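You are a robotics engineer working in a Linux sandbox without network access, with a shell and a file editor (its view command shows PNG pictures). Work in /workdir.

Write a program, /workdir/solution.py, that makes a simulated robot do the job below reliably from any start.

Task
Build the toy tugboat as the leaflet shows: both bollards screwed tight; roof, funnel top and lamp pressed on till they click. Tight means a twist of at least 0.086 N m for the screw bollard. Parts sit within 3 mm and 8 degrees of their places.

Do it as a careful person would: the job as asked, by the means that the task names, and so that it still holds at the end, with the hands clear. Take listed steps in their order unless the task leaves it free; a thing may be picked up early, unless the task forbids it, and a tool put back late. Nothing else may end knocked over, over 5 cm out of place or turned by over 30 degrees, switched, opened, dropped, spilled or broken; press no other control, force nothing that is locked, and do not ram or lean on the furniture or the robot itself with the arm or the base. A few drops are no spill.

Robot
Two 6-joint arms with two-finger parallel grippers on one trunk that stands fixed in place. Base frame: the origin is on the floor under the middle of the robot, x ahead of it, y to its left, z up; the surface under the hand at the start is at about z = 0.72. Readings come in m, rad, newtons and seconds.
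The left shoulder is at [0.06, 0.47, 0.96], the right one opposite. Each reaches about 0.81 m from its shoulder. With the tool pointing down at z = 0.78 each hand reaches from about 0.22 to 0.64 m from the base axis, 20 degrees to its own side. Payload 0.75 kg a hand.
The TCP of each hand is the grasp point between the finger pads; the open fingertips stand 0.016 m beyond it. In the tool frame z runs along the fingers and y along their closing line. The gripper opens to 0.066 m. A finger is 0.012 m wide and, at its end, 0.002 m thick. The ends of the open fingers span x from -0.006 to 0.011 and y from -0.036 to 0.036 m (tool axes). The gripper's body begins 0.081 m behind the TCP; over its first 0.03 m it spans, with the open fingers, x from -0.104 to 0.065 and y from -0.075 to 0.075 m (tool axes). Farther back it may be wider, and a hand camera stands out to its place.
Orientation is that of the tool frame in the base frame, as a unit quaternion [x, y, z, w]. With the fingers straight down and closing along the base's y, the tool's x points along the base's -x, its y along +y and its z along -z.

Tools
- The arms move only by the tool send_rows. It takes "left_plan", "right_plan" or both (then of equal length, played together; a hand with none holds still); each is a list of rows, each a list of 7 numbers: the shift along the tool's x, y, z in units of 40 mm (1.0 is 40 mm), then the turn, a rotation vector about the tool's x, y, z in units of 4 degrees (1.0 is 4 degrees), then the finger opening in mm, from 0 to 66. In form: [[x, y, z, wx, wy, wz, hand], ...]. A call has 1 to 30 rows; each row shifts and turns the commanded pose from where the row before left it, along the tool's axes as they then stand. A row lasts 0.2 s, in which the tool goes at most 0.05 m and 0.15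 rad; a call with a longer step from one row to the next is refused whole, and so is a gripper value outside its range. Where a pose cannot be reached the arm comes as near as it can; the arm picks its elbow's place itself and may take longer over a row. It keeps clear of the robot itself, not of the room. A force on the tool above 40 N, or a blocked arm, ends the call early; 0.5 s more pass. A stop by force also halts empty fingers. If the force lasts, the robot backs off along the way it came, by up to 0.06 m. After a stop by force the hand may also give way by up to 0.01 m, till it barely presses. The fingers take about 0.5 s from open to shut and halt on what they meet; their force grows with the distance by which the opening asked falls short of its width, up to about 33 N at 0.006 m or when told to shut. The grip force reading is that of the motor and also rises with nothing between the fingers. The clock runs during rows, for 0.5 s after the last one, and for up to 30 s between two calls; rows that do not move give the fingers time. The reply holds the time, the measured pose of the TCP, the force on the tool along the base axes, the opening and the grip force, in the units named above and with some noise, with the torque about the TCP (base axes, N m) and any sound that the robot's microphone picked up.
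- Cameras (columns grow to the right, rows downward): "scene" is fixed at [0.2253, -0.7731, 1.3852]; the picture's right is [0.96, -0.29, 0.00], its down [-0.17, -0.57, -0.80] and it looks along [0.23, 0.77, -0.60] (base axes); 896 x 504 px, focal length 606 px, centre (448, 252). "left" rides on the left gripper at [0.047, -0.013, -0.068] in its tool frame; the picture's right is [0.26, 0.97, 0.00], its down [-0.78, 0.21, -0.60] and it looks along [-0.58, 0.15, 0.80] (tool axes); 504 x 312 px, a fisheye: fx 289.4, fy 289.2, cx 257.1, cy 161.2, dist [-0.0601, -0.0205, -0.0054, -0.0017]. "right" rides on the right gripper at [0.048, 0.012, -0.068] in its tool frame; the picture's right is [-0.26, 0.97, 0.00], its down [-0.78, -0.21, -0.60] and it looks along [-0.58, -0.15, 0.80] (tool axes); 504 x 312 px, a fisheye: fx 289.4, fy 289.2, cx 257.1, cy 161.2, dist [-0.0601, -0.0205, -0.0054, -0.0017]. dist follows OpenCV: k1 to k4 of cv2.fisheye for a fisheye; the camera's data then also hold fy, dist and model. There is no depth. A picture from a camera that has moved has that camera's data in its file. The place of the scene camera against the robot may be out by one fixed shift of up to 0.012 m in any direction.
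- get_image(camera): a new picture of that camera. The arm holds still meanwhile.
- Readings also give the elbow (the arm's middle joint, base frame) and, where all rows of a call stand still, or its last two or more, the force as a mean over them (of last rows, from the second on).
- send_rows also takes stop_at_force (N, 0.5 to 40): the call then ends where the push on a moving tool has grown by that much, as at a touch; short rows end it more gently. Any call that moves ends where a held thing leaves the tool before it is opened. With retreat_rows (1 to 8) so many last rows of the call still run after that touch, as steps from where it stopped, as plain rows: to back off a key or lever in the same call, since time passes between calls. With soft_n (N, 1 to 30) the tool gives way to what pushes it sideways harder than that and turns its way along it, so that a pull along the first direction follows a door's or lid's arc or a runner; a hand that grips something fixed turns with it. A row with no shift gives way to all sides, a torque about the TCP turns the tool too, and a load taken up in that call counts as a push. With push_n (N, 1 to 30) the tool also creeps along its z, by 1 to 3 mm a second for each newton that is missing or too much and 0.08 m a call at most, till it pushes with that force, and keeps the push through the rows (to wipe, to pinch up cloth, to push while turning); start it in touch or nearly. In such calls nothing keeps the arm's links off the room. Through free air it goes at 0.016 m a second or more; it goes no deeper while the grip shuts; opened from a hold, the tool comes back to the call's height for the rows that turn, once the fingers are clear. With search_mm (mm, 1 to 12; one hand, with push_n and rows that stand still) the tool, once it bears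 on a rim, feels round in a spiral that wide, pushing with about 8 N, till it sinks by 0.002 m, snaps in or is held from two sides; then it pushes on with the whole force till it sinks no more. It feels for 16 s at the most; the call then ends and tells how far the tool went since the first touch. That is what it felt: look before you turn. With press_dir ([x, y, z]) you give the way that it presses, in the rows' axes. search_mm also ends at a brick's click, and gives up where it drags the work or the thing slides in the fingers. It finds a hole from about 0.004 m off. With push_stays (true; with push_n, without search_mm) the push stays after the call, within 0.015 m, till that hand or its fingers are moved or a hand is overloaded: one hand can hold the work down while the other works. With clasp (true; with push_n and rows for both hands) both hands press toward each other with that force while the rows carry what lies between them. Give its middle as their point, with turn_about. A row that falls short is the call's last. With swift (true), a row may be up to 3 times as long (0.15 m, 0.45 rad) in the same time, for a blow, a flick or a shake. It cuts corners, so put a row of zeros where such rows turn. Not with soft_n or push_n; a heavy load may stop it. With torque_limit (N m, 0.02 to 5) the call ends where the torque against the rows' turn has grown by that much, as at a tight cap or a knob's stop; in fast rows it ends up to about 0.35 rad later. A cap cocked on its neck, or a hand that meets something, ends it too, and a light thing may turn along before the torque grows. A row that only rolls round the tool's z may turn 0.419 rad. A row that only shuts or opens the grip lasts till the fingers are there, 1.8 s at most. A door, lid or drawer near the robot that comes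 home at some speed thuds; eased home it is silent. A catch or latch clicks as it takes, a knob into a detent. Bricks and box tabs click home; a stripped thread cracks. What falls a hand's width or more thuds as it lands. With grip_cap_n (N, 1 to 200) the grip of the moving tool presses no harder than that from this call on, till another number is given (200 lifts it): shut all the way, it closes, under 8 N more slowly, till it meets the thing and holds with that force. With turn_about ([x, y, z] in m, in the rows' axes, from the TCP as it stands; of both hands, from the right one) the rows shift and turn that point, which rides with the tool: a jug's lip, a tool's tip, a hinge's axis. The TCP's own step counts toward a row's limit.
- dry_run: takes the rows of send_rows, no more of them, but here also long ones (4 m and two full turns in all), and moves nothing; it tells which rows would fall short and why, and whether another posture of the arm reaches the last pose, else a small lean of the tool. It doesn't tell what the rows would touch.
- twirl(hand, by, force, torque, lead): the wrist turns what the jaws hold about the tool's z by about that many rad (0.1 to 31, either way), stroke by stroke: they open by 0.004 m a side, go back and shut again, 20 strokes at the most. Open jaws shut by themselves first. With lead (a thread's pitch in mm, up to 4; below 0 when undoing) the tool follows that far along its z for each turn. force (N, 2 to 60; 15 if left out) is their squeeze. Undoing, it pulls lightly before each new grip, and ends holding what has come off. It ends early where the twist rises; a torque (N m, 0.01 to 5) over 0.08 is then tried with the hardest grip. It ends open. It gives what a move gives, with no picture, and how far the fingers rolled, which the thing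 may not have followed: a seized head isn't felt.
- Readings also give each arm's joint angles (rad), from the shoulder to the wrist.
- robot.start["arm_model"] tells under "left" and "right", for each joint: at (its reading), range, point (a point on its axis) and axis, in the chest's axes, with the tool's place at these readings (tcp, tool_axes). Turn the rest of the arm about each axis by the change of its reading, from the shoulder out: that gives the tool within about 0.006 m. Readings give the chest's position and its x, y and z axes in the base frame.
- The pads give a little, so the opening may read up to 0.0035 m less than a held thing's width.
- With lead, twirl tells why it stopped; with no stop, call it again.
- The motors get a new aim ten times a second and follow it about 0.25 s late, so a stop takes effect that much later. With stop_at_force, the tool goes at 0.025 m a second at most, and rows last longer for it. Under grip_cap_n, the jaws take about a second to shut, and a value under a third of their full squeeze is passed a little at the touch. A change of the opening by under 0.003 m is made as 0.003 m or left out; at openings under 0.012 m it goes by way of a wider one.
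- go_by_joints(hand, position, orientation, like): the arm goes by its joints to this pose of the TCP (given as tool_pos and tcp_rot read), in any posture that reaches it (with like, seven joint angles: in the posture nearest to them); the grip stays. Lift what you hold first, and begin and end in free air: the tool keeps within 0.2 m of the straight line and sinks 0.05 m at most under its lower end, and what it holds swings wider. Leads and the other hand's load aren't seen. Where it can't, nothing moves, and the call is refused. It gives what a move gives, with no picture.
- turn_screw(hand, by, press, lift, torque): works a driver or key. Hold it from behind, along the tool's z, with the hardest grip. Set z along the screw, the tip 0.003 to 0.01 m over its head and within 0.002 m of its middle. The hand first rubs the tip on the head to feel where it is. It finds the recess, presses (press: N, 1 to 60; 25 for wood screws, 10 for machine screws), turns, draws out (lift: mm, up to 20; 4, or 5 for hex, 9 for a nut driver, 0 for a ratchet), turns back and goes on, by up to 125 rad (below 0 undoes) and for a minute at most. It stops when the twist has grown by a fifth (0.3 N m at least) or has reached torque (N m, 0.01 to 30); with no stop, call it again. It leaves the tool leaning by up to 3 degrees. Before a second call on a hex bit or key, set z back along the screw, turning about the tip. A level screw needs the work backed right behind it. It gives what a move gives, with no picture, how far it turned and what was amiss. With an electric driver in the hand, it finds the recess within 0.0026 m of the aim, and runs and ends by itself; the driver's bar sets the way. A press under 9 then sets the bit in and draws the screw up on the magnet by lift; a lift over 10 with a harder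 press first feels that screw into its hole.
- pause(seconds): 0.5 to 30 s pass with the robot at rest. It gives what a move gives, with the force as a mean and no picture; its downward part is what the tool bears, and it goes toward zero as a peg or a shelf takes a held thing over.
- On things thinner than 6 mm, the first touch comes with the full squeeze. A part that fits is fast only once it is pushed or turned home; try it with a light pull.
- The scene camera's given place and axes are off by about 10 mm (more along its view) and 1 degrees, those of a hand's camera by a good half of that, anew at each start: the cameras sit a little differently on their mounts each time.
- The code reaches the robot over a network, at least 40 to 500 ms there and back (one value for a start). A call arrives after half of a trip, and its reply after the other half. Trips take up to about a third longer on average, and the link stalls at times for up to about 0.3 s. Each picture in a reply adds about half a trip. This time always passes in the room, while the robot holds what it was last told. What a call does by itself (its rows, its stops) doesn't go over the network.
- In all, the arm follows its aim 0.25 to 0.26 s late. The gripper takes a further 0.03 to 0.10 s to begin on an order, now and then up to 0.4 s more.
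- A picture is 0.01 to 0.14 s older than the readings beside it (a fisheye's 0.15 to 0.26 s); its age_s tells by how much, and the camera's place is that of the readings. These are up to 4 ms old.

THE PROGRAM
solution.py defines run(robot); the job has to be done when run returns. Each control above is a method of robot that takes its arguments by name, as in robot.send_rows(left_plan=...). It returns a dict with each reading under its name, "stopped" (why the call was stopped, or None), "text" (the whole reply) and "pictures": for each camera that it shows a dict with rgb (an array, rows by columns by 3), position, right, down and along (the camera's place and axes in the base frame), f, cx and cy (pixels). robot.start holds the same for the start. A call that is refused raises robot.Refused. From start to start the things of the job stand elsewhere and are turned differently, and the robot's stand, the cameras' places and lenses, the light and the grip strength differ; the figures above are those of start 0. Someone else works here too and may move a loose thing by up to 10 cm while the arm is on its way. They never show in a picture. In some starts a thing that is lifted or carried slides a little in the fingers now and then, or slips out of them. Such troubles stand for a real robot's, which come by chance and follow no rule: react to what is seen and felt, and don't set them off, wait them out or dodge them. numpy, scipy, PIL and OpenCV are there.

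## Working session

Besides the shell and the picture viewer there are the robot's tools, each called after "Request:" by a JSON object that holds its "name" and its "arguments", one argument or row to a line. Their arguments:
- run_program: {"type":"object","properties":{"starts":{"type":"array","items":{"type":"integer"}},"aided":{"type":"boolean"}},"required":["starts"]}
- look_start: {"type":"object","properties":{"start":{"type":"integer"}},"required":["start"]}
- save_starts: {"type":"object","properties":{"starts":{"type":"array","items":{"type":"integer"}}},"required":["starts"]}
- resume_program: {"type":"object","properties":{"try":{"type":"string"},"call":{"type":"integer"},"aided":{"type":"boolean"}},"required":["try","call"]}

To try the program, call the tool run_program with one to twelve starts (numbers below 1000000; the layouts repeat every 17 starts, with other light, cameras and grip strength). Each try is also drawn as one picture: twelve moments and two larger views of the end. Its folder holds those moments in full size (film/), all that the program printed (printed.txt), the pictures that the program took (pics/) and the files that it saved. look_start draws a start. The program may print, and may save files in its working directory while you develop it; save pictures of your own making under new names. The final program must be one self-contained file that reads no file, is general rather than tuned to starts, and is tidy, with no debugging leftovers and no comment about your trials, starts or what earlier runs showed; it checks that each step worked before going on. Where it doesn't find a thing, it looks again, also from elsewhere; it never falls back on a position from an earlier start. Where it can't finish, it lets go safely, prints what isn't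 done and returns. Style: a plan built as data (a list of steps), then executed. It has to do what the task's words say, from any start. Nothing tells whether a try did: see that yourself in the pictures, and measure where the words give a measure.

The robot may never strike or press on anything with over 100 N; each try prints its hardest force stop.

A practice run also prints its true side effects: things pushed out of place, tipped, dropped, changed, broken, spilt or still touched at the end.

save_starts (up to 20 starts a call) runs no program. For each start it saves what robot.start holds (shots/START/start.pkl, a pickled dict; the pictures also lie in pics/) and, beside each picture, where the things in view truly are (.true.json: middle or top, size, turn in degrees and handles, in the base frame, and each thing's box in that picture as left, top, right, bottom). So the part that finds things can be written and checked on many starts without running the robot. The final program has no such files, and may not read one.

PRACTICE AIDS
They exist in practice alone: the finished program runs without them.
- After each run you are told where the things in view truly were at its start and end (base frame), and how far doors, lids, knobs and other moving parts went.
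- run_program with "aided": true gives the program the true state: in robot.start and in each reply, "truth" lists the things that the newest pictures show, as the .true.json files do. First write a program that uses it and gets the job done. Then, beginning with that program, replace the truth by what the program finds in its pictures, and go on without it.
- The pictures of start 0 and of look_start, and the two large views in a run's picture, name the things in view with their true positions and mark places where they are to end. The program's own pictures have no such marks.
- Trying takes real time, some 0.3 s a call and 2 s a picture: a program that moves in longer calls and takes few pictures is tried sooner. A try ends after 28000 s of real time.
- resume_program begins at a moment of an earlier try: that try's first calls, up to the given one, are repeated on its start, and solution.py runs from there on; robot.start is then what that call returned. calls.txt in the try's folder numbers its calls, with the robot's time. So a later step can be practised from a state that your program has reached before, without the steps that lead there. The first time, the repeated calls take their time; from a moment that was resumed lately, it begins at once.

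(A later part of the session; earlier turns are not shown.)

Request:
{"name": "run_program", "arguments": {
  "starts": [5,6,12,13,15,16,1,7],
  "aided": true
}}

```text
start 5: the program ran to its end; ended at 1184 s after 609 calls; force stops 0; side effects: none; picture: runs/027_start5/film.png
truly, at the start (base frame, m): ballast weight middle [0.552, -0.019, 0.738], turned 179.0 degrees; ballast weight middle [0.388, 0.139, 0.738], turned 5.0 degrees; toy tug deck middle [0.305, -0.115, 0.737], turned -89.0 degrees; toy tug cabin middle [0.538, -0.407, 0.771], turned 121.0 degrees; wheelhouse middle [0.435, -0.32, 0.746], turned -88.0 degrees; red funnel ring middle [0.548, -0.299, 0.735], turned -75.0 degrees; white funnel ring middle [0.355, -0.429, 0.735], turned -89.0 degrees; red funnel ring middle [0.391, -0.373, 0.735], turned -99.0 degrees; toy mast middle [0.275, -0.342, 0.761], turned -83.0 degrees; pennant middle [0.338, -0.339, 0.737], turned 134.0 degrees; life ring middle [0.405, 0.199, 0.733], turned -137.0 degrees; toy barrel middle [0.344, 0.109, 0.742], turned 0.0 degrees; life ring middle [0.28, 0.127, 0.733], turned -83.0 degrees; toy barrel middle [0.27, 0.068, 0.742], turned -95.0 degrees; paddle wheel middle [0.525, 0.165, 0.751], turned -89.0 degrees; screw bollard middle [0.501, 0.22, 0.738], turned 5.0 degrees
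truly, at the end (base frame, m): toy tug deck middle [0.461, -0.125, 0.781], turned -90.0 degrees; toy tug cabin middle [0.538, -0.407, 0.771], turned 121.0 degrees; wheelhouse middle [0.435, -0.32, 0.746], turned -88.0 degrees; red funnel ring middle [0.548, -0.299, 0.735], turned -75.0 degrees; white funnel ring middle [0.355, -0.429, 0.735], turned -89.0 degrees; red funnel ring middle [0.391, -0.373, 0.735], turned -99.0 degrees; toy mast middle [0.275, -0.342, 0.761], turned -83.0 degrees; pennant middle [0.338, -0.339, 0.737], turned 134.0 degrees; life ring middle [0.427, -0.049, 0.783], turned 134.0 degrees; toy barrel middle [0.433, -0.195, 0.792], turned 17.0 degrees; life ring middle [0.496, -0.048, 0.783], turned -126.0 degrees; toy barrel middle [0.49, -0.196, 0.792], turned -115.0 degrees; paddle wheel middle [0.525, 0.165, 0.751], turned -89.0 degrees; screw bollard middle [0.46, -0.016, 0.788], turned 24.0 degrees; screw bollard middle [0.46, -0.23, 0.788], turned -109.0 degrees; wheelhouse roof middle [0.412, -0.446, 0.739], turned -89.0 degrees
undone [] astray []

start 6: the program ran to its end; ended at 1074 s after 548 calls; force stops 0; side effects: tg bollard is still touched; tg bollard does not stay where it was left; picture: runs/027_start6/film.png
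truly, at the start (base frame, m): ballast weight middle [0.439, 0.4, 0.738], turned -72.0 degrees; ballast weight middle [0.494, 0.351, 0.738], turned 28.0 degrees; toy tug deck middle [0.355, 0.085, 0.737], turned -89.0 degrees; toy tug cabin middle [0.604, -0.178, 0.771], turned 75.0 degrees; wheelhouse middle [0.316, -0.208, 0.746], turned 53.0 degrees; red funnel ring middle [0.603, 0.049, 0.735], turned 18.0 degrees; white funnel ring middle [0.422, -0.245, 0.735], turned 5.0 degrees; red funnel ring middle [0.418, -0.161, 0.735], turned -124.0 degrees; toy mast middle [0.325, -0.142, 0.761], turned -83.0 degrees; pennant middle [0.31, -0.073, 0.737], turned -3.0 degrees; life ring middle [0.33, 0.395, 0.733], turned -91.0 degrees; toy barrel middle [0.38, 0.268, 0.742], turned -95.0 degrees; life ring middle [0.344, 0.335, 0.733], turned 62.0 degrees; toy barrel middle [0.297, 0.308, 0.742], turned -17.0 degrees; paddle wheel middle [0.55, 0.337, 0.751], turned 1.0 degrees; screw bollard middle [0.611, 0.42, 0.738], turned 32.0 degrees
truly, at the end (base frame, m): toy tug deck middle [0.52, 0.073, 0.785], turned -88.0 degrees; toy tug cabin middle [0.606, -0.179, 0.771], turned 75.0 degrees; wheelhouse middle [0.317, -0.208, 0.746], turned 53.0 degrees; red funnel ring middle [0.606, 0.05, 0.735], turned 18.0 degrees; white funnel ring middle [0.422, -0.245, 0.735], turned 5.0 degrees; red funnel ring middle [0.418, -0.161, 0.735], turned -124.0 degrees; toy mast middle [0.325, -0.142, 0.761], turned -83.0 degrees; pennant middle [0.31, -0.074, 0.737], turned -3.0 degrees; life ring middle [0.331, 0.395, 0.733], turned -91.0 degrees; toy barrel middle [0.381, 0.268, 0.742], turned -95.0 degrees; life ring middle [0.345, 0.335, 0.733], turned 62.0 degrees;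 paddle wheel middle [0.55, 0.337, 0.751], turned 1.0 degrees; screw bollard middle [0.509, -0.031, 0.813], turned 91.0 degrees; wheelhouse roof middle [0.485, -0.21, 0.739], turned -89.0 degrees; funnel top middle [0.606, -0.006, 0.736], turned 58.0 degrees; masthead lamp middle [0.381, -0.23, 0.735], turned -127.0 degrees
aft bollard: the bollard did not come tight
aft bollard: the left arm was stopped: stopped in row 2 (left hand): the held thing left the tool; the commanded pose is now the measured one
aft bollard: the bollard did not go in
FAILED aft bollard Setback('aft bollard keeps going wrong')
fore bollard: the bollard does not sit in its place
fore bollard: the bollard does not sit in its place
TIME UP
undone ['aft bollard', 'fore bollard', 'port barrel', 'starboard barrel', 'port life ring', 'starboard life ring'] astray []

start 12: the program ran to its end; ended at 1290 s after 727 calls; force stops 0; side effects: none; picture: runs/027_start12/film.png
truly, at the start (base frame, m): ballast weight middle [0.583, 0.328, 0.738], turned 35.0 degrees; ballast weight middle [0.597, 0.194, 0.738], turned 165.0 degrees; toy tug deck middle [0.405, -0.015, 0.737], turned -89.0 degrees; toy tug cabin middle [0.66, -0.298, 0.771], turned 9.0 degrees; wheelhouse middle [0.377, -0.192, 0.746], turned 6.0 degrees; red funnel ring middle [0.437, -0.22, 0.735], turned -82.0 degrees; white funnel ring middle [0.455, -0.329, 0.735], turned -89.0 degrees; red funnel ring middle [0.455, -0.267, 0.735], turned -95.0 degrees; toy mast middle [0.375, -0.242, 0.761], turned -83.0 degrees; pennant middle [0.378, -0.288, 0.737], turned 0.0 degrees; life ring middle [0.393, 0.318, 0.733], turned -174.0 degrees; toy barrel middle [0.55, 0.18, 0.742], turned 100.0 degrees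; life ring middle [0.35, 0.262, 0.733], turned -70.0 degrees; toy barrel middle [0.474, 0.167, 0.742], turned 50.0 degrees; paddle wheel middle [0.41, 0.174, 0.751], turned -176.0 degrees; screw bollard middle [0.512, 0.3, 0.738], turned -44.0 degrees
truly, at the end (base frame, m): toy tug deck middle [0.561, -0.027, 0.781], turned -90.0 degrees; toy tug cabin middle [0.66, -0.298, 0.771], turned 9.0 degrees; wheelhouse middle [0.377, -0.192, 0.746], turned 6.0 degrees; red funnel ring middle [0.437, -0.22, 0.735], turned -82.0 degrees; white funnel ring middle [0.455, -0.329, 0.735], turned -89.0 degrees; red funnel ring middle [0.455, -0.267, 0.735], turned -95.0 degrees; toy mast middle [0.375, -0.242, 0.761], turned -83.0 degrees; pennant middle [0.378, -0.288, 0.737], turned 0.0 degrees; life ring middle [0.435, 0.254, 0.733], turned 163.0 degrees; toy barrel middle [0.531, -0.099, 0.792], turned 146.0 degrees; life ring middle [0.35, 0.262, 0.733], turned -70.0 degrees; toy barrel middle [0.59, -0.099, 0.792], turned 7.0 degrees; paddle wheel middle [0.41, 0.174, 0.751], turned -176.0 degrees; screw bollard middle [0.56, -0.133, 0.788], turned -129.0 degrees; screw bollard middle [0.561, 0.081, 0.788], turned 60.0 degrees; wheelhouse roof middle [0.537, -0.244, 0.739], turned -46.0 degrees
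aft ballast weight: the left arm was stopped: stopped in row 9 (left hand): the held thing left the tool; the commanded pose is now the measured one
fore bollard: the bollard did not come tight
port life ring: the left arm was stopped: stopped in row 9 (left hand): the held thing left the tool; the commanded pose is now the measured one
TIME UP
undone ['port life ring', 'starboard life ring'] astray []

start 13: the program ran to its end; ended at 1242 s after 630 calls; force stops 0; side effects: none; picture: runs/027_start13/film.png
truly, at the start (base frame, m): ballast weight middle [0.489, 0.375, 0.738], turned -11.0 degrees; ballast weight middle [0.472, 0.231, 0.738], turned 66.0 degrees; toy tug deck middle [0.305, 0.035, 0.737], turned -89.0 degrees; toy tug cabin middle [0.552, -0.291, 0.771], turned 138.0 degrees; wheelhouse middle [0.418, -0.18, 0.746], turned -27.0 degrees; red funnel ring middle [0.233, -0.224, 0.735], turned 18.0 degrees; white funnel ring middle [0.313, -0.298, 0.735], turned 10.0 degrees; red funnel ring middle [0.565, 0.004, 0.735], turned 50.0 degrees; toy mast middle [0.275, -0.192, 0.761], turned -83.0 degrees; pennant middle [0.262, -0.288, 0.737], turned -119.0 degrees; life ring middle [0.369, 0.355, 0.733], turned -171.0 degrees; toy barrel middle [0.316, 0.22, 0.742], turned -58.0 degrees; life ring middle [0.261, 0.293, 0.733], turned 92.0 degrees; toy barrel middle [0.365, 0.231, 0.742], turned -18.0 degrees; paddle wheel middle [0.525, 0.315, 0.751], turned -89.0 degrees; screw bollard middle [0.421, 0.37, 0.738], turned 111.0 degrees
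truly, at the end (base frame, m): toy tug deck middle [0.461, 0.024, 0.781], turned -91.0 degrees; toy tug cabin middle [0.552, -0.291, 0.771], turned 138.0 degrees; wheelhouse middle [0.418, -0.18, 0.746], turned -27.0 degrees; red funnel ring middle [0.233, -0.224, 0.735], turned 18.0 degrees; white funnel ring middle [0.313, -0.298, 0.735], turned 10.0 degrees; red funnel ring middle [0.565, 0.004, 0.735], turned 50.0 degrees; toy mast middle [0.275, -0.192, 0.761], turned -83.0 degrees; pennant middle [0.262, -0.288, 0.737], turned -119.0 degrees; life ring middle [0.497, 0.098, 0.783], turned -125.0 degrees; toy barrel middle [0.488, -0.048, 0.792], turned -139.0 degrees; life ring middle [0.427, 0.1, 0.783], turned 91.0 degrees; toy barrel middle [0.43, -0.048, 0.792], turned -119.0 degrees; screw bollard middle [0.458, -0.082, 0.788], turned -22.0 degrees; screw bollard middle [0.462, 0.132, 0.788], turned -115.0 degrees; wheelhouse roof middle [0.435, -0.26, 0.739], turned -89.0 degrees; funnel top middle [0.331, -0.189, 0.736], turned -21.0 degrees
fore ballast weight: the left arm was stopped: stopped in row 4 (left hand): the held thing left the tool; the commanded pose is now the measured one
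fore bollard: the bollard is not right down
undone [] astray []

start 15: the program ran to its end; ended at 1227 s after 559 calls; force stops 0; side effects: none; picture: runs/027_start15/film.png
truly, at the start (base frame, m): ballast weight middle [0.55, 0.322, 0.738], turned -166.0 degrees; ballast weight middle [0.407, 0.245, 0.738], turned 120.0 degrees; toy tug deck middle [0.305, -0.015, 0.737], turned -89.0 degrees; toy tug cabin middle [0.494, -0.349, 0.771], turned -120.0 degrees; wheelhouse middle [0.447, -0.205, 0.746], turned 61.0 degrees; red funnel ring middle [0.256, -0.322, 0.735], turned -162.0 degrees; white funnel ring middle [0.367, -0.347, 0.735], turned -133.0 degrees; red funnel ring middle [0.549, 0.001, 0.735], turned 110.0 degrees; toy mast middle [0.275, -0.242, 0.761], turned -83.0 degrees; pennant middle [0.361, -0.279, 0.737], turned -66.0 degrees; life ring middle [0.319, 0.316, 0.733], turned 165.0 degrees; toy barrel middle [0.427, 0.197, 0.742], turned 118.0 degrees; life ring middle [0.262, 0.216, 0.733], turned 175.0 degrees; toy barrel middle [0.378, 0.196, 0.742], turned 76.0 degrees; paddle wheel middle [0.525, 0.265, 0.751], turned -89.0 degrees; screw bollard middle [0.385, 0.313, 0.738], turned -92.0 degrees
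truly, at the end (base frame, m): toy tug deck middle [0.459, -0.026, 0.781], turned -90.0 degrees; toy tug cabin middle [0.494, -0.349, 0.771], turned -120.0 degrees; wheelhouse middle [0.447, -0.205, 0.746], turned 62.0 degrees; red funnel ring middle [0.256, -0.322, 0.735], turned -162.0 degrees; white funnel ring middle [0.367, -0.347, 0.735], turned -133.0 degrees; red funnel ring middle [0.549, 0.001, 0.735], turned 110.0 degrees; toy mast middle [0.275, -0.242, 0.761], turned -83.0 degrees; pennant middle [0.361, -0.279, 0.737], turned -66.0 degrees; life ring middle [0.424, 0.049, 0.783], turned -163.0 degrees; toy barrel middle [0.488, -0.097, 0.792], turned 157.0 degrees; life ring middle [0.494, 0.049, 0.783], turned 46.0 degrees; toy barrel middle [0.43, -0.097, 0.792], turned 128.0 degrees; paddle wheel middle [0.525, 0.265, 0.751], turned -89.0 degrees; screw bollard middle [0.459, 0.082, 0.788], turned 157.0 degrees; screw bollard middle [0.459, -0.132, 0.788], turned 149.0 degrees; wheelhouse roof middle [0.565, -0.174, 0.739], turned 13.0 degrees
fore bollard: the right arm was stopped: stopped in row 1 (right hand): the held thing left the tool; the commanded pose is now the measured one
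undone [] astray []

start 16: the program ran to its end; ended at 1310 s after 583 calls; force stops 0; side effects: none; picture: runs/027_start16/film.png
truly, at the start (base frame, m): ballast weight middle [0.61, 0.374, 0.738], turned -38.0 degrees; ballast weight middle [0.455, 0.238, 0.738], turned -154.0 degrees; toy tug deck middle [0.355, 0.035, 0.737], turned -89.0 degrees; toy tug cabin middle [0.575, -0.23, 0.771], turned -88.0 degrees; wheelhouse middle [0.485, -0.17, 0.746], turned -88.0 degrees; red funnel ring middle [0.609, -0.025, 0.735], turned 11.0 degrees; white funnel ring middle [0.394, -0.168, 0.735], turned 168.0 degrees; red funnel ring middle [0.405, -0.217, 0.735], turned -95.0 degrees; toy mast middle [0.325, -0.192, 0.761], turned -83.0 degrees; pennant middle [0.328, -0.238, 0.737], turned 0.0 degrees; life ring middle [0.33, 0.345, 0.733], turned -91.0 degrees; toy barrel middle [0.449, 0.319, 0.742], turned -101.0 degrees; life ring middle [0.33, 0.277, 0.733], turned -83.0 degrees; toy barrel middle [0.408, 0.306, 0.742], turned -166.0 degrees; paddle wheel middle [0.582, 0.265, 0.751], turned 27.0 degrees; screw bollard middle [0.52, 0.378, 0.738], turned -60.0 degrees
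truly, at the end (base frame, m): toy tug deck middle [0.512, 0.021, 0.781], turned -90.0 degrees; toy tug cabin middle [0.575, -0.23, 0.771], turned -88.0 degrees; wheelhouse middle [0.485, -0.17, 0.746], turned -88.0 degrees; red funnel ring middle [0.609, -0.025, 0.735], turned 11.0 degrees; white funnel ring middle [0.394, -0.168, 0.735], turned 167.0 degrees; red funnel ring middle [0.405, -0.217, 0.735], turned -95.0 degrees; toy mast middle [0.325, -0.192, 0.761], turned -83.0 degrees; pennant middle [0.328, -0.238, 0.737], turned 0.0 degrees; life ring middle [0.477, 0.097, 0.783], turned -169.0 degrees; toy barrel middle [0.54, -0.051, 0.792], turned -56.0 degrees; life ring middle [0.547, 0.097, 0.783], turned 29.0 degrees; toy barrel middle [0.482, -0.05, 0.792], turned -102.0 degrees; paddle wheel middle [0.582, 0.265, 0.751], turned 27.0 degrees; screw bollard middle [0.513, 0.129, 0.788], turned -94.0 degrees; screw bollard middle [0.512, -0.085, 0.788], turned -5.0 degrees; wheelhouse roof middle [0.485, -0.26, 0.739], turned -89.0 degrees
aft bollard: the bollard did not come tight
undone [] astray []

start 1: the program ran to its end; ended at 1088 s after 572 calls; force stops 0; side effects: none; picture: runs/027_start1/film.png
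truly, at the start (base frame, m): ballast weight middle [0.569, 0.376, 0.738], turned 92.0 degrees; ballast weight middle [0.345, 0.267, 0.738], turned 82.0 degrees; toy tug deck middle [0.355, 0.035, 0.737], turned -89.0 degrees; toy tug cabin middle [0.582, -0.277, 0.771], turned 68.0 degrees; wheelhouse middle [0.485, -0.17, 0.746], turned -88.0 degrees; red funnel ring middle [0.389, -0.212, 0.735], turned -137.0 degrees; white funnel ring middle [0.287, -0.132, 0.735], turned -12.0 degrees; red funnel ring middle [0.374, -0.286, 0.735], turned 46.0 degrees; toy mast middle [0.325, -0.192, 0.761], turned -83.0 degrees; pennant middle [0.594, -0.143, 0.737], turned -27.0 degrees; life ring middle [0.356, 0.377, 0.733], turned -117.0 degrees; toy barrel middle [0.523, 0.228, 0.742], turned -24.0 degrees; life ring middle [0.411, 0.339, 0.733], turned -21.0 degrees; toy barrel middle [0.3, 0.311, 0.742], turned -54.0 degrees; paddle wheel middle [0.487, 0.299, 0.751], turned -34.0 degrees; screw bollard middle [0.285, 0.38, 0.738], turned -15.0 degrees
truly, at the end (base frame, m): toy tug deck middle [0.512, 0.024, 0.781], turned -90.0 degrees; toy tug cabin middle [0.582, -0.277, 0.771], turned 68.0 degrees; wheelhouse middle [0.485, -0.17, 0.746], turned -88.0 degrees; red funnel ring middle [0.389, -0.212, 0.735], turned -137.0 degrees; white funnel ring middle [0.287, -0.132, 0.735], turned -12.0 degrees; red funnel ring middle [0.374, -0.286, 0.735], turned 46.0 degrees; toy mast middle [0.325, -0.192, 0.761], turned -83.0 degrees; pennant middle [0.594, -0.143, 0.737], turned -27.0 degrees; life ring middle [0.478, 0.099, 0.783], turned -139.0 degrees; toy barrel middle [0.541, -0.047, 0.792], turned 56.0 degrees; life ring middle [0.547, 0.1, 0.783], turned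 64.0 degrees; toy barrel middle [0.484, -0.047, 0.792], turned 19.0 degrees; paddle wheel middle [0.487, 0.299, 0.751], turned -34.0 degrees; screw bollard middle [0.512, -0.082, 0.788], turned -69.0 degrees; screw bollard middle [0.512, 0.132, 0.788], turned 178.0 degrees; wheelhouse roof middle [0.49, -0.287, 0.739], turned -101.0 degrees
undone [] astray []

start 7: the program ran to its end; ended at 1363 s after 592 calls; force stops 0; side effects: tg barrel is still touched; picture: runs/027_start7/film.png
truly, at the start (base frame, m): ballast weight middle [0.466, 0.221, 0.738], turned 65.0 degrees; ballast weight middle [0.435, 0.125, 0.738], turned -84.0 degrees; toy tug deck middle [0.275, -0.079, 0.737], turned 101.0 degrees; toy tug cabin middle [0.525, -0.38, 0.771], turned -88.0 degrees; wheelhouse middle [0.457, -0.326, 0.746], turned -90.0 degrees; red funnel ring middle [0.352, -0.284, 0.735], turned -163.0 degrees; white funnel ring middle [0.373, -0.446, 0.735], turned -74.0 degrees; red funnel ring middle [0.322, -0.347, 0.735], turned -39.0 degrees; toy mast middle [0.275, -0.342, 0.761], turned -83.0 degrees; pennant middle [0.239, -0.386, 0.737], turned 65.0 degrees; life ring middle [0.28, 0.195, 0.733], turned -91.0 degrees; toy barrel middle [0.517, 0.078, 0.742], turned -145.0 degrees; life ring middle [0.401, 0.189, 0.733], turned -163.0 degrees; toy barrel middle [0.334, 0.096, 0.742], turned 125.0 degrees; paddle wheel middle [0.54, 0.158, 0.751], turned 172.0 degrees; screw bollard middle [0.341, 0.21, 0.738], turned -74.0 degrees
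truly, at the end (base frame, m): toy tug deck middle [0.453, -0.136, 0.785], turned -95.0 degrees; toy tug cabin middle [0.525, -0.38, 0.771], turned -88.0 degrees; wheelhouse middle [0.457, -0.326, 0.746], turned -90.0 degrees; red funnel ring middle [0.352, -0.284, 0.734], turned -163.0 degrees; white funnel ring middle [0.371, -0.446, 0.734], turned -74.0 degrees; red funnel ring middle [0.322, -0.347, 0.734], turned -39.0 degrees; toy mast middle [0.275, -0.342, 0.76], turned -83.0 degrees; pennant middle [0.239, -0.386, 0.736], turned 65.0 degrees; life ring middle [0.28, 0.195, 0.733], turned -91.0 degrees; toy barrel middle [0.517, 0.078, 0.742], turned -145.0 degrees; life ring middle [0.401, 0.189, 0.733], turned -163.0 degrees; toy barrel middle [0.49, -0.198, 0.802], turned 87.0 degrees; paddle wheel middle [0.54, 0.158, 0.751], turned 172.0 degrees; screw bollard middle [0.443, -0.241, 0.794], turned 112.0 degrees; screw bollard middle [0.464, -0.028, 0.789], turned 1.0 degrees; wheelhouse roof middle [0.44, -0.43, 0.739], turned 137.0 degrees
aft bollard: the right arm cannot follow its line
fore bollard: the bollard did not come tight
fore bollard: the bollard is not where it was
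fore bollard: the bollard is not where it was
FAILED fore bollard Setback('fore bollard keeps going wrong')
TIME UP
undone ['fore bollard', 'port barrel', 'starboard barrel', 'port life ring', 'starboard life ring'] astray []
```

```bash
cd /workdir; grep -v "steer\|in hand\|  look\|opened\|found\|saved" runs/027_start1/log.txt | cut -c1-230
```

```text
  56   doubtful lamp 0.67 [320.5 -285.2 735.3] 90.00
  56 time survey 89 real 112 cpu 20
  56 time clearing the way 89 real 118 cpu 23
  56 STEP aft ballast weight
  56 ballast weight left tilt 10.00 toll 0.53 
  62   gripped 27.40 27.70 1.56 -0.07
  73   put True 0.10 1.06
  77   sits? [113.2 112.7 112.8] 0.29 -0.13 0.72 o0077
  77 time aft ballast weight 136 real 174 cpu 24
  77 STEP fore ballast weight
  77 ballast weight left tilt -30.00 toll 1.42 
  84   gripped 27.40 27.70 0.48 -0.16
  96   put True 0.00 0.42
 100   sits? [126.8 126.1 125.0] 0.85 -0.16 0.46 o0100
 100 time fore ballast weight 176 real 236 cpu 26
 100 STEP deck
 100 deck left tilt 20.00 toll 0.83 
 106   gripped 46.20 46.20 1.31 -0.03
 121   put True 2.05 1.44
 125   sits? [132.9 133.1 133.0] 1.33 0.76 0.18 o0125
 125 time deck 218 real 298 cpu 28
 125 STEP aft bollard
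 125 bollard left tilt -0.00 toll 0.40 
 132   gripped 24.50 25.10 0.70 -0.29
 148   put True 7.67 0.13
 152   sits? [114.3 113.6 113.6] 0.29 7.47 0.25 o0152
 154   screw left 31 0.00 [-0.1 -0.0 7.0 -0.2 -0.1 -0.3] to go 34.98
 159     stroke 30 to go 31.98 [3.8] [1.1 -2.4] 24.30 [4.5 -2.0 -0.3]
 165     stroke 30 to go 28.98 [5.4] [2.0 -0.1] 24.50 [5.6 -3.4 -0.1]
 173     stroke 30 to go 25.98 [3.1] [3.6 0.6] 24.70 [5.9 -3.8 -0.1]
 181     stroke 30 to go 22.98 [5.2] [3.6 0.4] 24.30 [4.0 -2.2 1.3]
 187     stroke 30 to go 19.98 [2.3] [4.6 -1.4] 24.50 [6.7 -3.3 -0.6]
 193     stroke 30 to go 16.98 [5.1] [4.6 -0.5] 24.90 [5.4 -2.7 0.2]
 199     stroke 30 to go 13.98 [3.7] [2.8 0.4] 24.30 [1.0 0.1 0.6]
 205     stroke 30 to go 10.98 [4.3] [2.9 0.2] 24.30 [4.3 -2.1 -0.6]
 211     stroke 30 to go 7.98 [5.2] [3.3 -0.3] 24.70 [4.2 -2.9 0.0]
 217     stroke 30 to go 4.98 [3.3] [3.8 1.1] 24.70 [5.5 -3.1 -0.3]
 224     stroke 21 to go 2.88 [6.3 3.3] [4.7 1.5] 24.30 [1.0 -0.7 1.0]
 231     stroke 3 to go 2.58 [7.2 5.8 4.7] [1.3 1.6] 24.30 [-3.0 3.9 -0.3]
 242     stroke 18 to go 0.78 [3895.6 2630.0 1455.7 293.0 158.9 231.2] [4.6 3.1] 24.50 [-6.2 5.4 11.1]
 251     stroke 3 to go 0.48 [6.7 5.4 7.5] [1.1 4.4] 24.10 [-8.1 6.3 12.2]
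 262     stroke 18 to go -1.32 [4922.8 4962.7 625.1 292.8 250.8 202.0] [5.1 3.6] 24.50 [-0.6 1.6 0.7]
 270     stroke 3 to go -1.62 [4.4 1.6 4.6] [1.2 3.9] 24.30 [-6.4 7.3 12.1]
 280     stroke 15 to go -3.12 [5.6 3.7 2.3 6.9 12.2] [4.0 5.9] 23.80 [-0.9 2.2 0.3]
 287     stroke 1 to go -3.22 [13.7] [1.8 3.8] 24.30 [-6.7 4.0 11.7]
 293     stroke 1 to go -3.32 [14.6] [1.9 2.6] 24.30 [-5.5 3.2 10.9]
 297   sits? [110.1 109.8] 0.60 1.02 0.36 o0297
 297 time aft bollard 553 real 924 cpu 32
 297 STEP fore bollard
 297 bollard left tilt -40.00 toll 2.76 
 305   gripped 24.50 25.10 0.22 -0.50
 319   put True 6.83 1.17
 323   sits? [138.8 138.6 138.9] 1.47 7.05 0.62 o0323
 327   screw right 32 10.00 [0.9 0.4 6.9 0.1 -0.3 0.3] to go 34.59
 333     stroke 31 to go 31.49 [3.3] [0.8 2.4] 24.50 [-4.6 -5.1 -0.3]
 340     stroke 31 to go 28.39 [2.3] [0.3 2.3] 24.50 [-3.8 -4.3 0.9]
 347     stroke 31 to go 25.29 [4.1] [2.0 0.6] 24.50 [-6.7 -6.3 2.0]
 354     stroke 31 to go 22.19 [2.3] [1.0 0.6] 24.70 [-3.2 -3.7 -0.1]
 361     stroke 31 to go 19.09 [3.6] [1.1 0.4] 24.90 [-6.5 -6.6 1.5]
 368     stroke 31 to go 15.99 [3.3] [1.5 0.7] 24.90 [-5.4 -5.1 2.0]
 375     stroke 31 to go 12.89 [4.9] [1.6 0.0] 24.90 [-5.7 -6.8 1.2]
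 382     stroke 31 to go 9.79 [0.8] [1.2 -0.6] 24.70 [-4.0 -3.8 0.5]
 389     stroke 31 to go 6.69 [2.0] [1.5 -0.6] 24.50 [-5.5 -4.4 -0.4]
 396     stroke 31 to go 3.59 [5.1] [1.0 0.7] 24.30 [-4.6 -5.2 0.5]
 411     stroke 31 to go 0.49 [7.5 1.1 4.7 -1.1 -0.8 2.3 0.2 0.1 -2.5 -0.5] [2.2 -0.5] 24.30 [-4.9 -5.4 0.1]
 427     stroke 31 to go -2.61 [1.8 2.6 -1.3 1.3 5.8 1.0 2.2 1.1 7.3 3.8 2.3] [1.4 -0.5] 24.30 [-5.9 -5.6 -0.7]
 443     stroke 31 to go -5.71 [4.0 1.4 -0.3 2.1 1.2 3.9 1.2 8.0 9.1 -3.0 -1.2] [1.2 -1.2] 24.30 [-5.9 -3.9 0.5]
 450     stroke 6 to go -6.31 [7.9 22.5] [0.9 -0.8] 24.30 [4.5 3.5 -0.6]
 455     stroke 1 to go -6.41 [26.7] [0.4 -1.6] 24.30 [5.8 4.2 -1.5]
 459   sits? [114.2 113.4] 0.98 -0.07 0.59 o0459
 459 time fore bollard 888 real 1412 cpu 35
 459 STEP port barrel
 459 barrel left tilt 35.00 toll 2.83 
 467   gripped 18.60 19.40 1.26 -0.00
 480   put True 0.47 0.92
 484   sits? [115.6 60.2 112.4] 0.12 0.42 1.00 o0484
 484 time port barrel 933 real 1454 cpu 38
 484 STEP starboard barrel
 484 barrel left tilt 25.00 toll 1.34 
 491   gripped 18.40 19.40 0.26 0.58
 503   put True 0.08 0.77
 507   sits? [110.3 113.5 113.4] 0.85 0.86 1.12 o0507
 507 time starboard barrel 970 real 1496 cpu 40
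 507 STEP port life ring
 507 life ring left tilt 10.00 toll 0.69 
 513   gripped 31.00 32.00 0.76 -1.40
 529   put True -0.46 0.52
 533   sits? [84.2 87.0 82.8] 0.68 -1.34 1.64 o0533
 533 time port life ring 1015 real 1571 cpu 42
 533 STEP starboard life ring
 533 life ring left tilt -5.00 toll 0.46 
 538   gripped 30.80 32.00 0.73 0.31
 553   put True -1.40 0.34
 557   sits? [84.0 85.7 73.4] 1.79 -2.31 0.73 o0557
 559   sits? [74.2 77.5 77.6] 1.23 -0.72 0.39 o0559
 559 time starboard life ring 1057 real 1633 cpu 45
 569 inspect o0569 o0569 o0569 o0569
 569    aft ballast weight 0.00 0 [0.0 0.0 0.0]
 569    fore ballast weight 0.00 0 [0.0 0.0 0.0]
 569    deck 1.29 1901 [0.5 0.0 0.2]
 569    aft bollard 1.13 234 [0.4 0.8 0.5]
 569    fore bollard 1.18 89 [0.9 0.4 0.6]
 569    port barrel 1.18 274 [0.5 0.3 1.6]
 569    starboard barrel 1.19 123 [1.0 -0.1 0.3]
 569    port life ring 0.99 230 [0.4 -0.4 0.4]
 569    starboard life ring 0.89 209 [1.0 -0.3 0.3]
 569 time inspection 1080 real 1649 cpu 47
 572 time winding up 1088 real 1653 cpu 47
```

```bash
cd /workdir; grep -v "steer\|in hand\|  look\|opened\|found\|saved" runs/027_start6/log.txt | cut -c1-230
```

```text
  56 time survey 92 real 130 cpu 19
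  56 time clearing the way 92 real 135 cpu 21
  56 STEP aft ballast weight
  56 ballast weight left tilt -5.00 toll 0.47 
  62   gripped 27.20 27.70 1.42 0.36
  73   put True -0.80 0.66
  77   sits? [138.5 139.1 138.6] 0.87 -0.24 1.04 o0077
  77 time aft ballast weight 140 real 196 cpu 23
  77 STEP fore ballast weight
  77 ballast weight left tilt 10.00 toll 0.76 
  83   gripped 27.20 27.70 0.59 0.97
  96   put True -0.83 1.00
 100   sits? [132.4 132.4 131.8] 0.84 -0.78 0.49 o0100
 100 time fore ballast weight 181 real 259 cpu 24
 100 STEP deck
 100 deck left tilt 5.00 toll 0.31 
 109   gripped 46.10 46.20 1.18 0.53
 126   put True 0.61 0.90
 130   sits? [135.0 136.0 131.9] 1.22 0.54 0.17 o0130
 130 time deck 229 real 340 cpu 28
 130 STEP aft bollard
 130 bollard left tilt -0.00 toll 0.41 
 137   gripped 24.10 25.10 0.47 0.84
 148   put True 7.81 0.18
 152   sits? [115.2 111.8 111.0] 0.11 6.55 0.84 o0152
 154   screw left 32 5.00 [-0.3 -0.2 7.2 0.5 -0.5 -0.3] to go 36.21
 163     stroke 31 to go 33.11 [12.4] [1.2 -0.1] 24.30 [2.3 -1.6 -1.8]
 171     stroke 31 to go 30.01 [8.7] [1.0 -0.2] 24.30 [1.9 -2.1 -1.9]
 178     stroke 31 to go 26.91 [6.6] [2.2 -0.3] 24.30 [2.8 -1.1 -0.4]
 185     stroke 31 to go 23.81 [6.0] [2.4 -0.0] 24.40 [1.8 -2.7 -0.8]
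 194     stroke 31 to go 20.71 [2.9] [2.9 1.2] 24.40 [2.2 -1.8 -1.1]
 203     stroke 31 to go 17.61 [1.9] [3.6 1.9] 24.40 [0.6 -1.1 0.4]
 211     stroke 31 to go 14.51 [7.2] [3.3 0.8] 24.60 [-0.7 -0.8 0.2]
 220     stroke 31 to go 11.41 [5.7] [4.2 4.1] 24.30 [-4.4 1.0 4.2]
 228     stroke 31 to go 8.31 [7.2] [3.9 2.8] 24.60 [-4.6 1.2 3.1]
 237     stroke 31 to go 5.21 [8.7] [5.5 6.9] 23.90 [-8.0 3.3 7.1]
 244     stroke 20 to go 3.21 [3.3] [7.4 3.0] 24.40 [-5.3 1.6 4.1]
 251     stroke 1 to go 3.11 [2.9] [6.6 8.2] 24.80 [-9.4 3.6 0.4]
 258     stroke 3 to go 2.81 [-1.6] [6.0 5.1] 24.80 [-15.6 9.1 11.9]
 265     stroke 1 to go 2.71 [6.1] [8.5 9.8] 24.50 [-11.5 5.0 2.3]
 272     stroke 3 to go 2.41 [4.2] [4.8 1.9] 24.30 [-13.3 8.1 9.1]
 279     stroke 1 to go 2.31 [4.4] [10.3 7.8] 24.40 [-6.0 4.0 -2.0]
 286     stroke 3 to go 2.01 [0.4] [5.7 4.0] 24.40 [-15.5 9.1 10.3]
 293     stroke 1 to go 1.91 [2.9] [7.6 9.0] 24.30 [-10.2 5.2 1.3]
 300     stroke 3 to go 1.61 [-4.9] [6.0 3.4] 24.30 [-15.6 10.1 10.4]
 307     stroke 1 to go 1.51 [6.4] [9.3 7.5] 24.30 [-6.4 3.8 -1.7]
 314     stroke 3 to go 1.21 [9.3] [4.6 3.3] 24.30 [-17.2 9.8 12.1]
 321     stroke 1 to go 1.11 [-1.8] [11.8 8.4] 24.60 [-4.3 2.7 -3.6]
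 327 !! setback aft bollard the bollard did not come tight
 328 !! setback aft bollard the left arm was stopped: stopped in row 2 (left hand): the held thing left the tool; the commanded pose is now the measured one
 331 STEP aft bollard
 334   sits? [28.9 26.9 55.8] 1.54 8.84 1.04 o0334
 336   sits? [22.2 23.1 39.9] 1.80 8.50 1.29 o0336
 342   seek [509.5 180.7 743.0] [bollard] o0342 o0342 o0342
 342   doubtful bollard 0.68 [515.8 180.1 787.4] 0.00
 342   doubtful bollard 0.54 [589.2 83.6 740.6] 90.00
 348   seek [515.8 180.1 787.4] [bollard] o0348 o0348 o0348
 348   doubtful bollard 0.55 [518.7 182.0 790.0] 90.00
 348   doubtful bollard 0.54 [553.9 218.0 740.6] 90.00
 354   seek [589.2 83.6 740.6] [bollard] o0354 o0354 o0354
 354   doubtful bollard 0.56 [580.5 32.5 740.6] 90.00
 354   doubtful bollard 0.54 [584.8 69.1 740.6] 90.00
 354 bollard left tilt -0.00 toll 0.44 
 359   gripped 24.30 25.10 0.91 0.59
 380   put False 23.57 1.86
 401   put False 24.69 0.37
 420   put False 25.21 1.39
 421 !! setback aft bollard the bollard did not go in
 421 !!!! FAILED aft bollard aft bollard keeps going wrong
 434 time aft bollard 831 real 1714 cpu 44
 434 STEP fore bollard
 434 bollard left tilt 25.00 toll 1.23 
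 442   gripped 24.10 25.10 0.86 -0.22
 448   audit funnel top 0.14 o0448
 460   put True 4.93 3.72
 464   sits? [111.2 106.6 47.0] 3.95 2.11 2.78 o0464
 466   sits? [105.9 105.8 49.3] 4.74 2.84 2.86 o0466
 466 !! setback fore bollard the bollard does not sit in its place
 467 STEP fore bollard
 474   seek [601.1 -6.2 743.0] [bollard,funnel top] o0474 o0474 o0474
 474   doubtful bollard 0.73 [583.4 58.9 740.6] 90.00
 474   doubtful bollard 0.55 [577.7 -4.3 740.6] 90.00
 474   doubtful bollard 0.55 [583.5 29.6 740.6] 90.00
 481   seek [583.4 58.9 740.6] [bollard] o0481 o0481 o0481
 481   doubtful bollard 0.62 [582.5 68.0 740.6] 90.00
 481   doubtful bollard 0.59 [576.2 7.1 740.6] 90.00
 481   doubtful bollard 0.57 [580.8 93.3 740.6] 90.00
 488   seek [577.7 -4.3 740.6] [bollard] o0488 o0488 o0488
 488   doubtful bollard 0.57 [581.6 41.5 740.6] 90.00
 488   doubtful bollard 0.55 [575.2 -0.5 740.6] 90.00
 491   audit red funnel ring 0.10 o0491
 495   seek [583.5 29.6 740.6] [bollard,red funnel ring] o0495 o0495 o0495
 495   doubtful bollard 0.66 [580.8 81.1 740.6] 90.00
 495   doubtful red funnel ring 0.65 [602.8 49.3 734.8] 0.00
 501   seek [601.0 48.5 743.0] [bollard,red funnel ring] o0501 o0501 o0501
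 501 bollard right tilt 16.52 toll 0.63 
 511   gripped 24.40 25.10 3.60 1.97
 526   put True 4.24 1.71
 530   sits? [111.1 112.1 111.2] 2.75 2.18 2.93 o0530
 532   sits? [102.3 101.3 102.0] 2.88 2.30 2.78 o0532
 532 !! setback fore bollard the bollard does not sit in its place
 533 STEP fore bollard
 535   sits? [124.9 123.6 122.9] 3.67 1.58 2.69 o0535
 537   sits? [120.7 121.5 119.1] 3.22 2.30 3.72 o0537
 537 bollard right tilt 16.80 toll 0.64 
 543   gripped 24.00 25.10 2.41 -1.05
```

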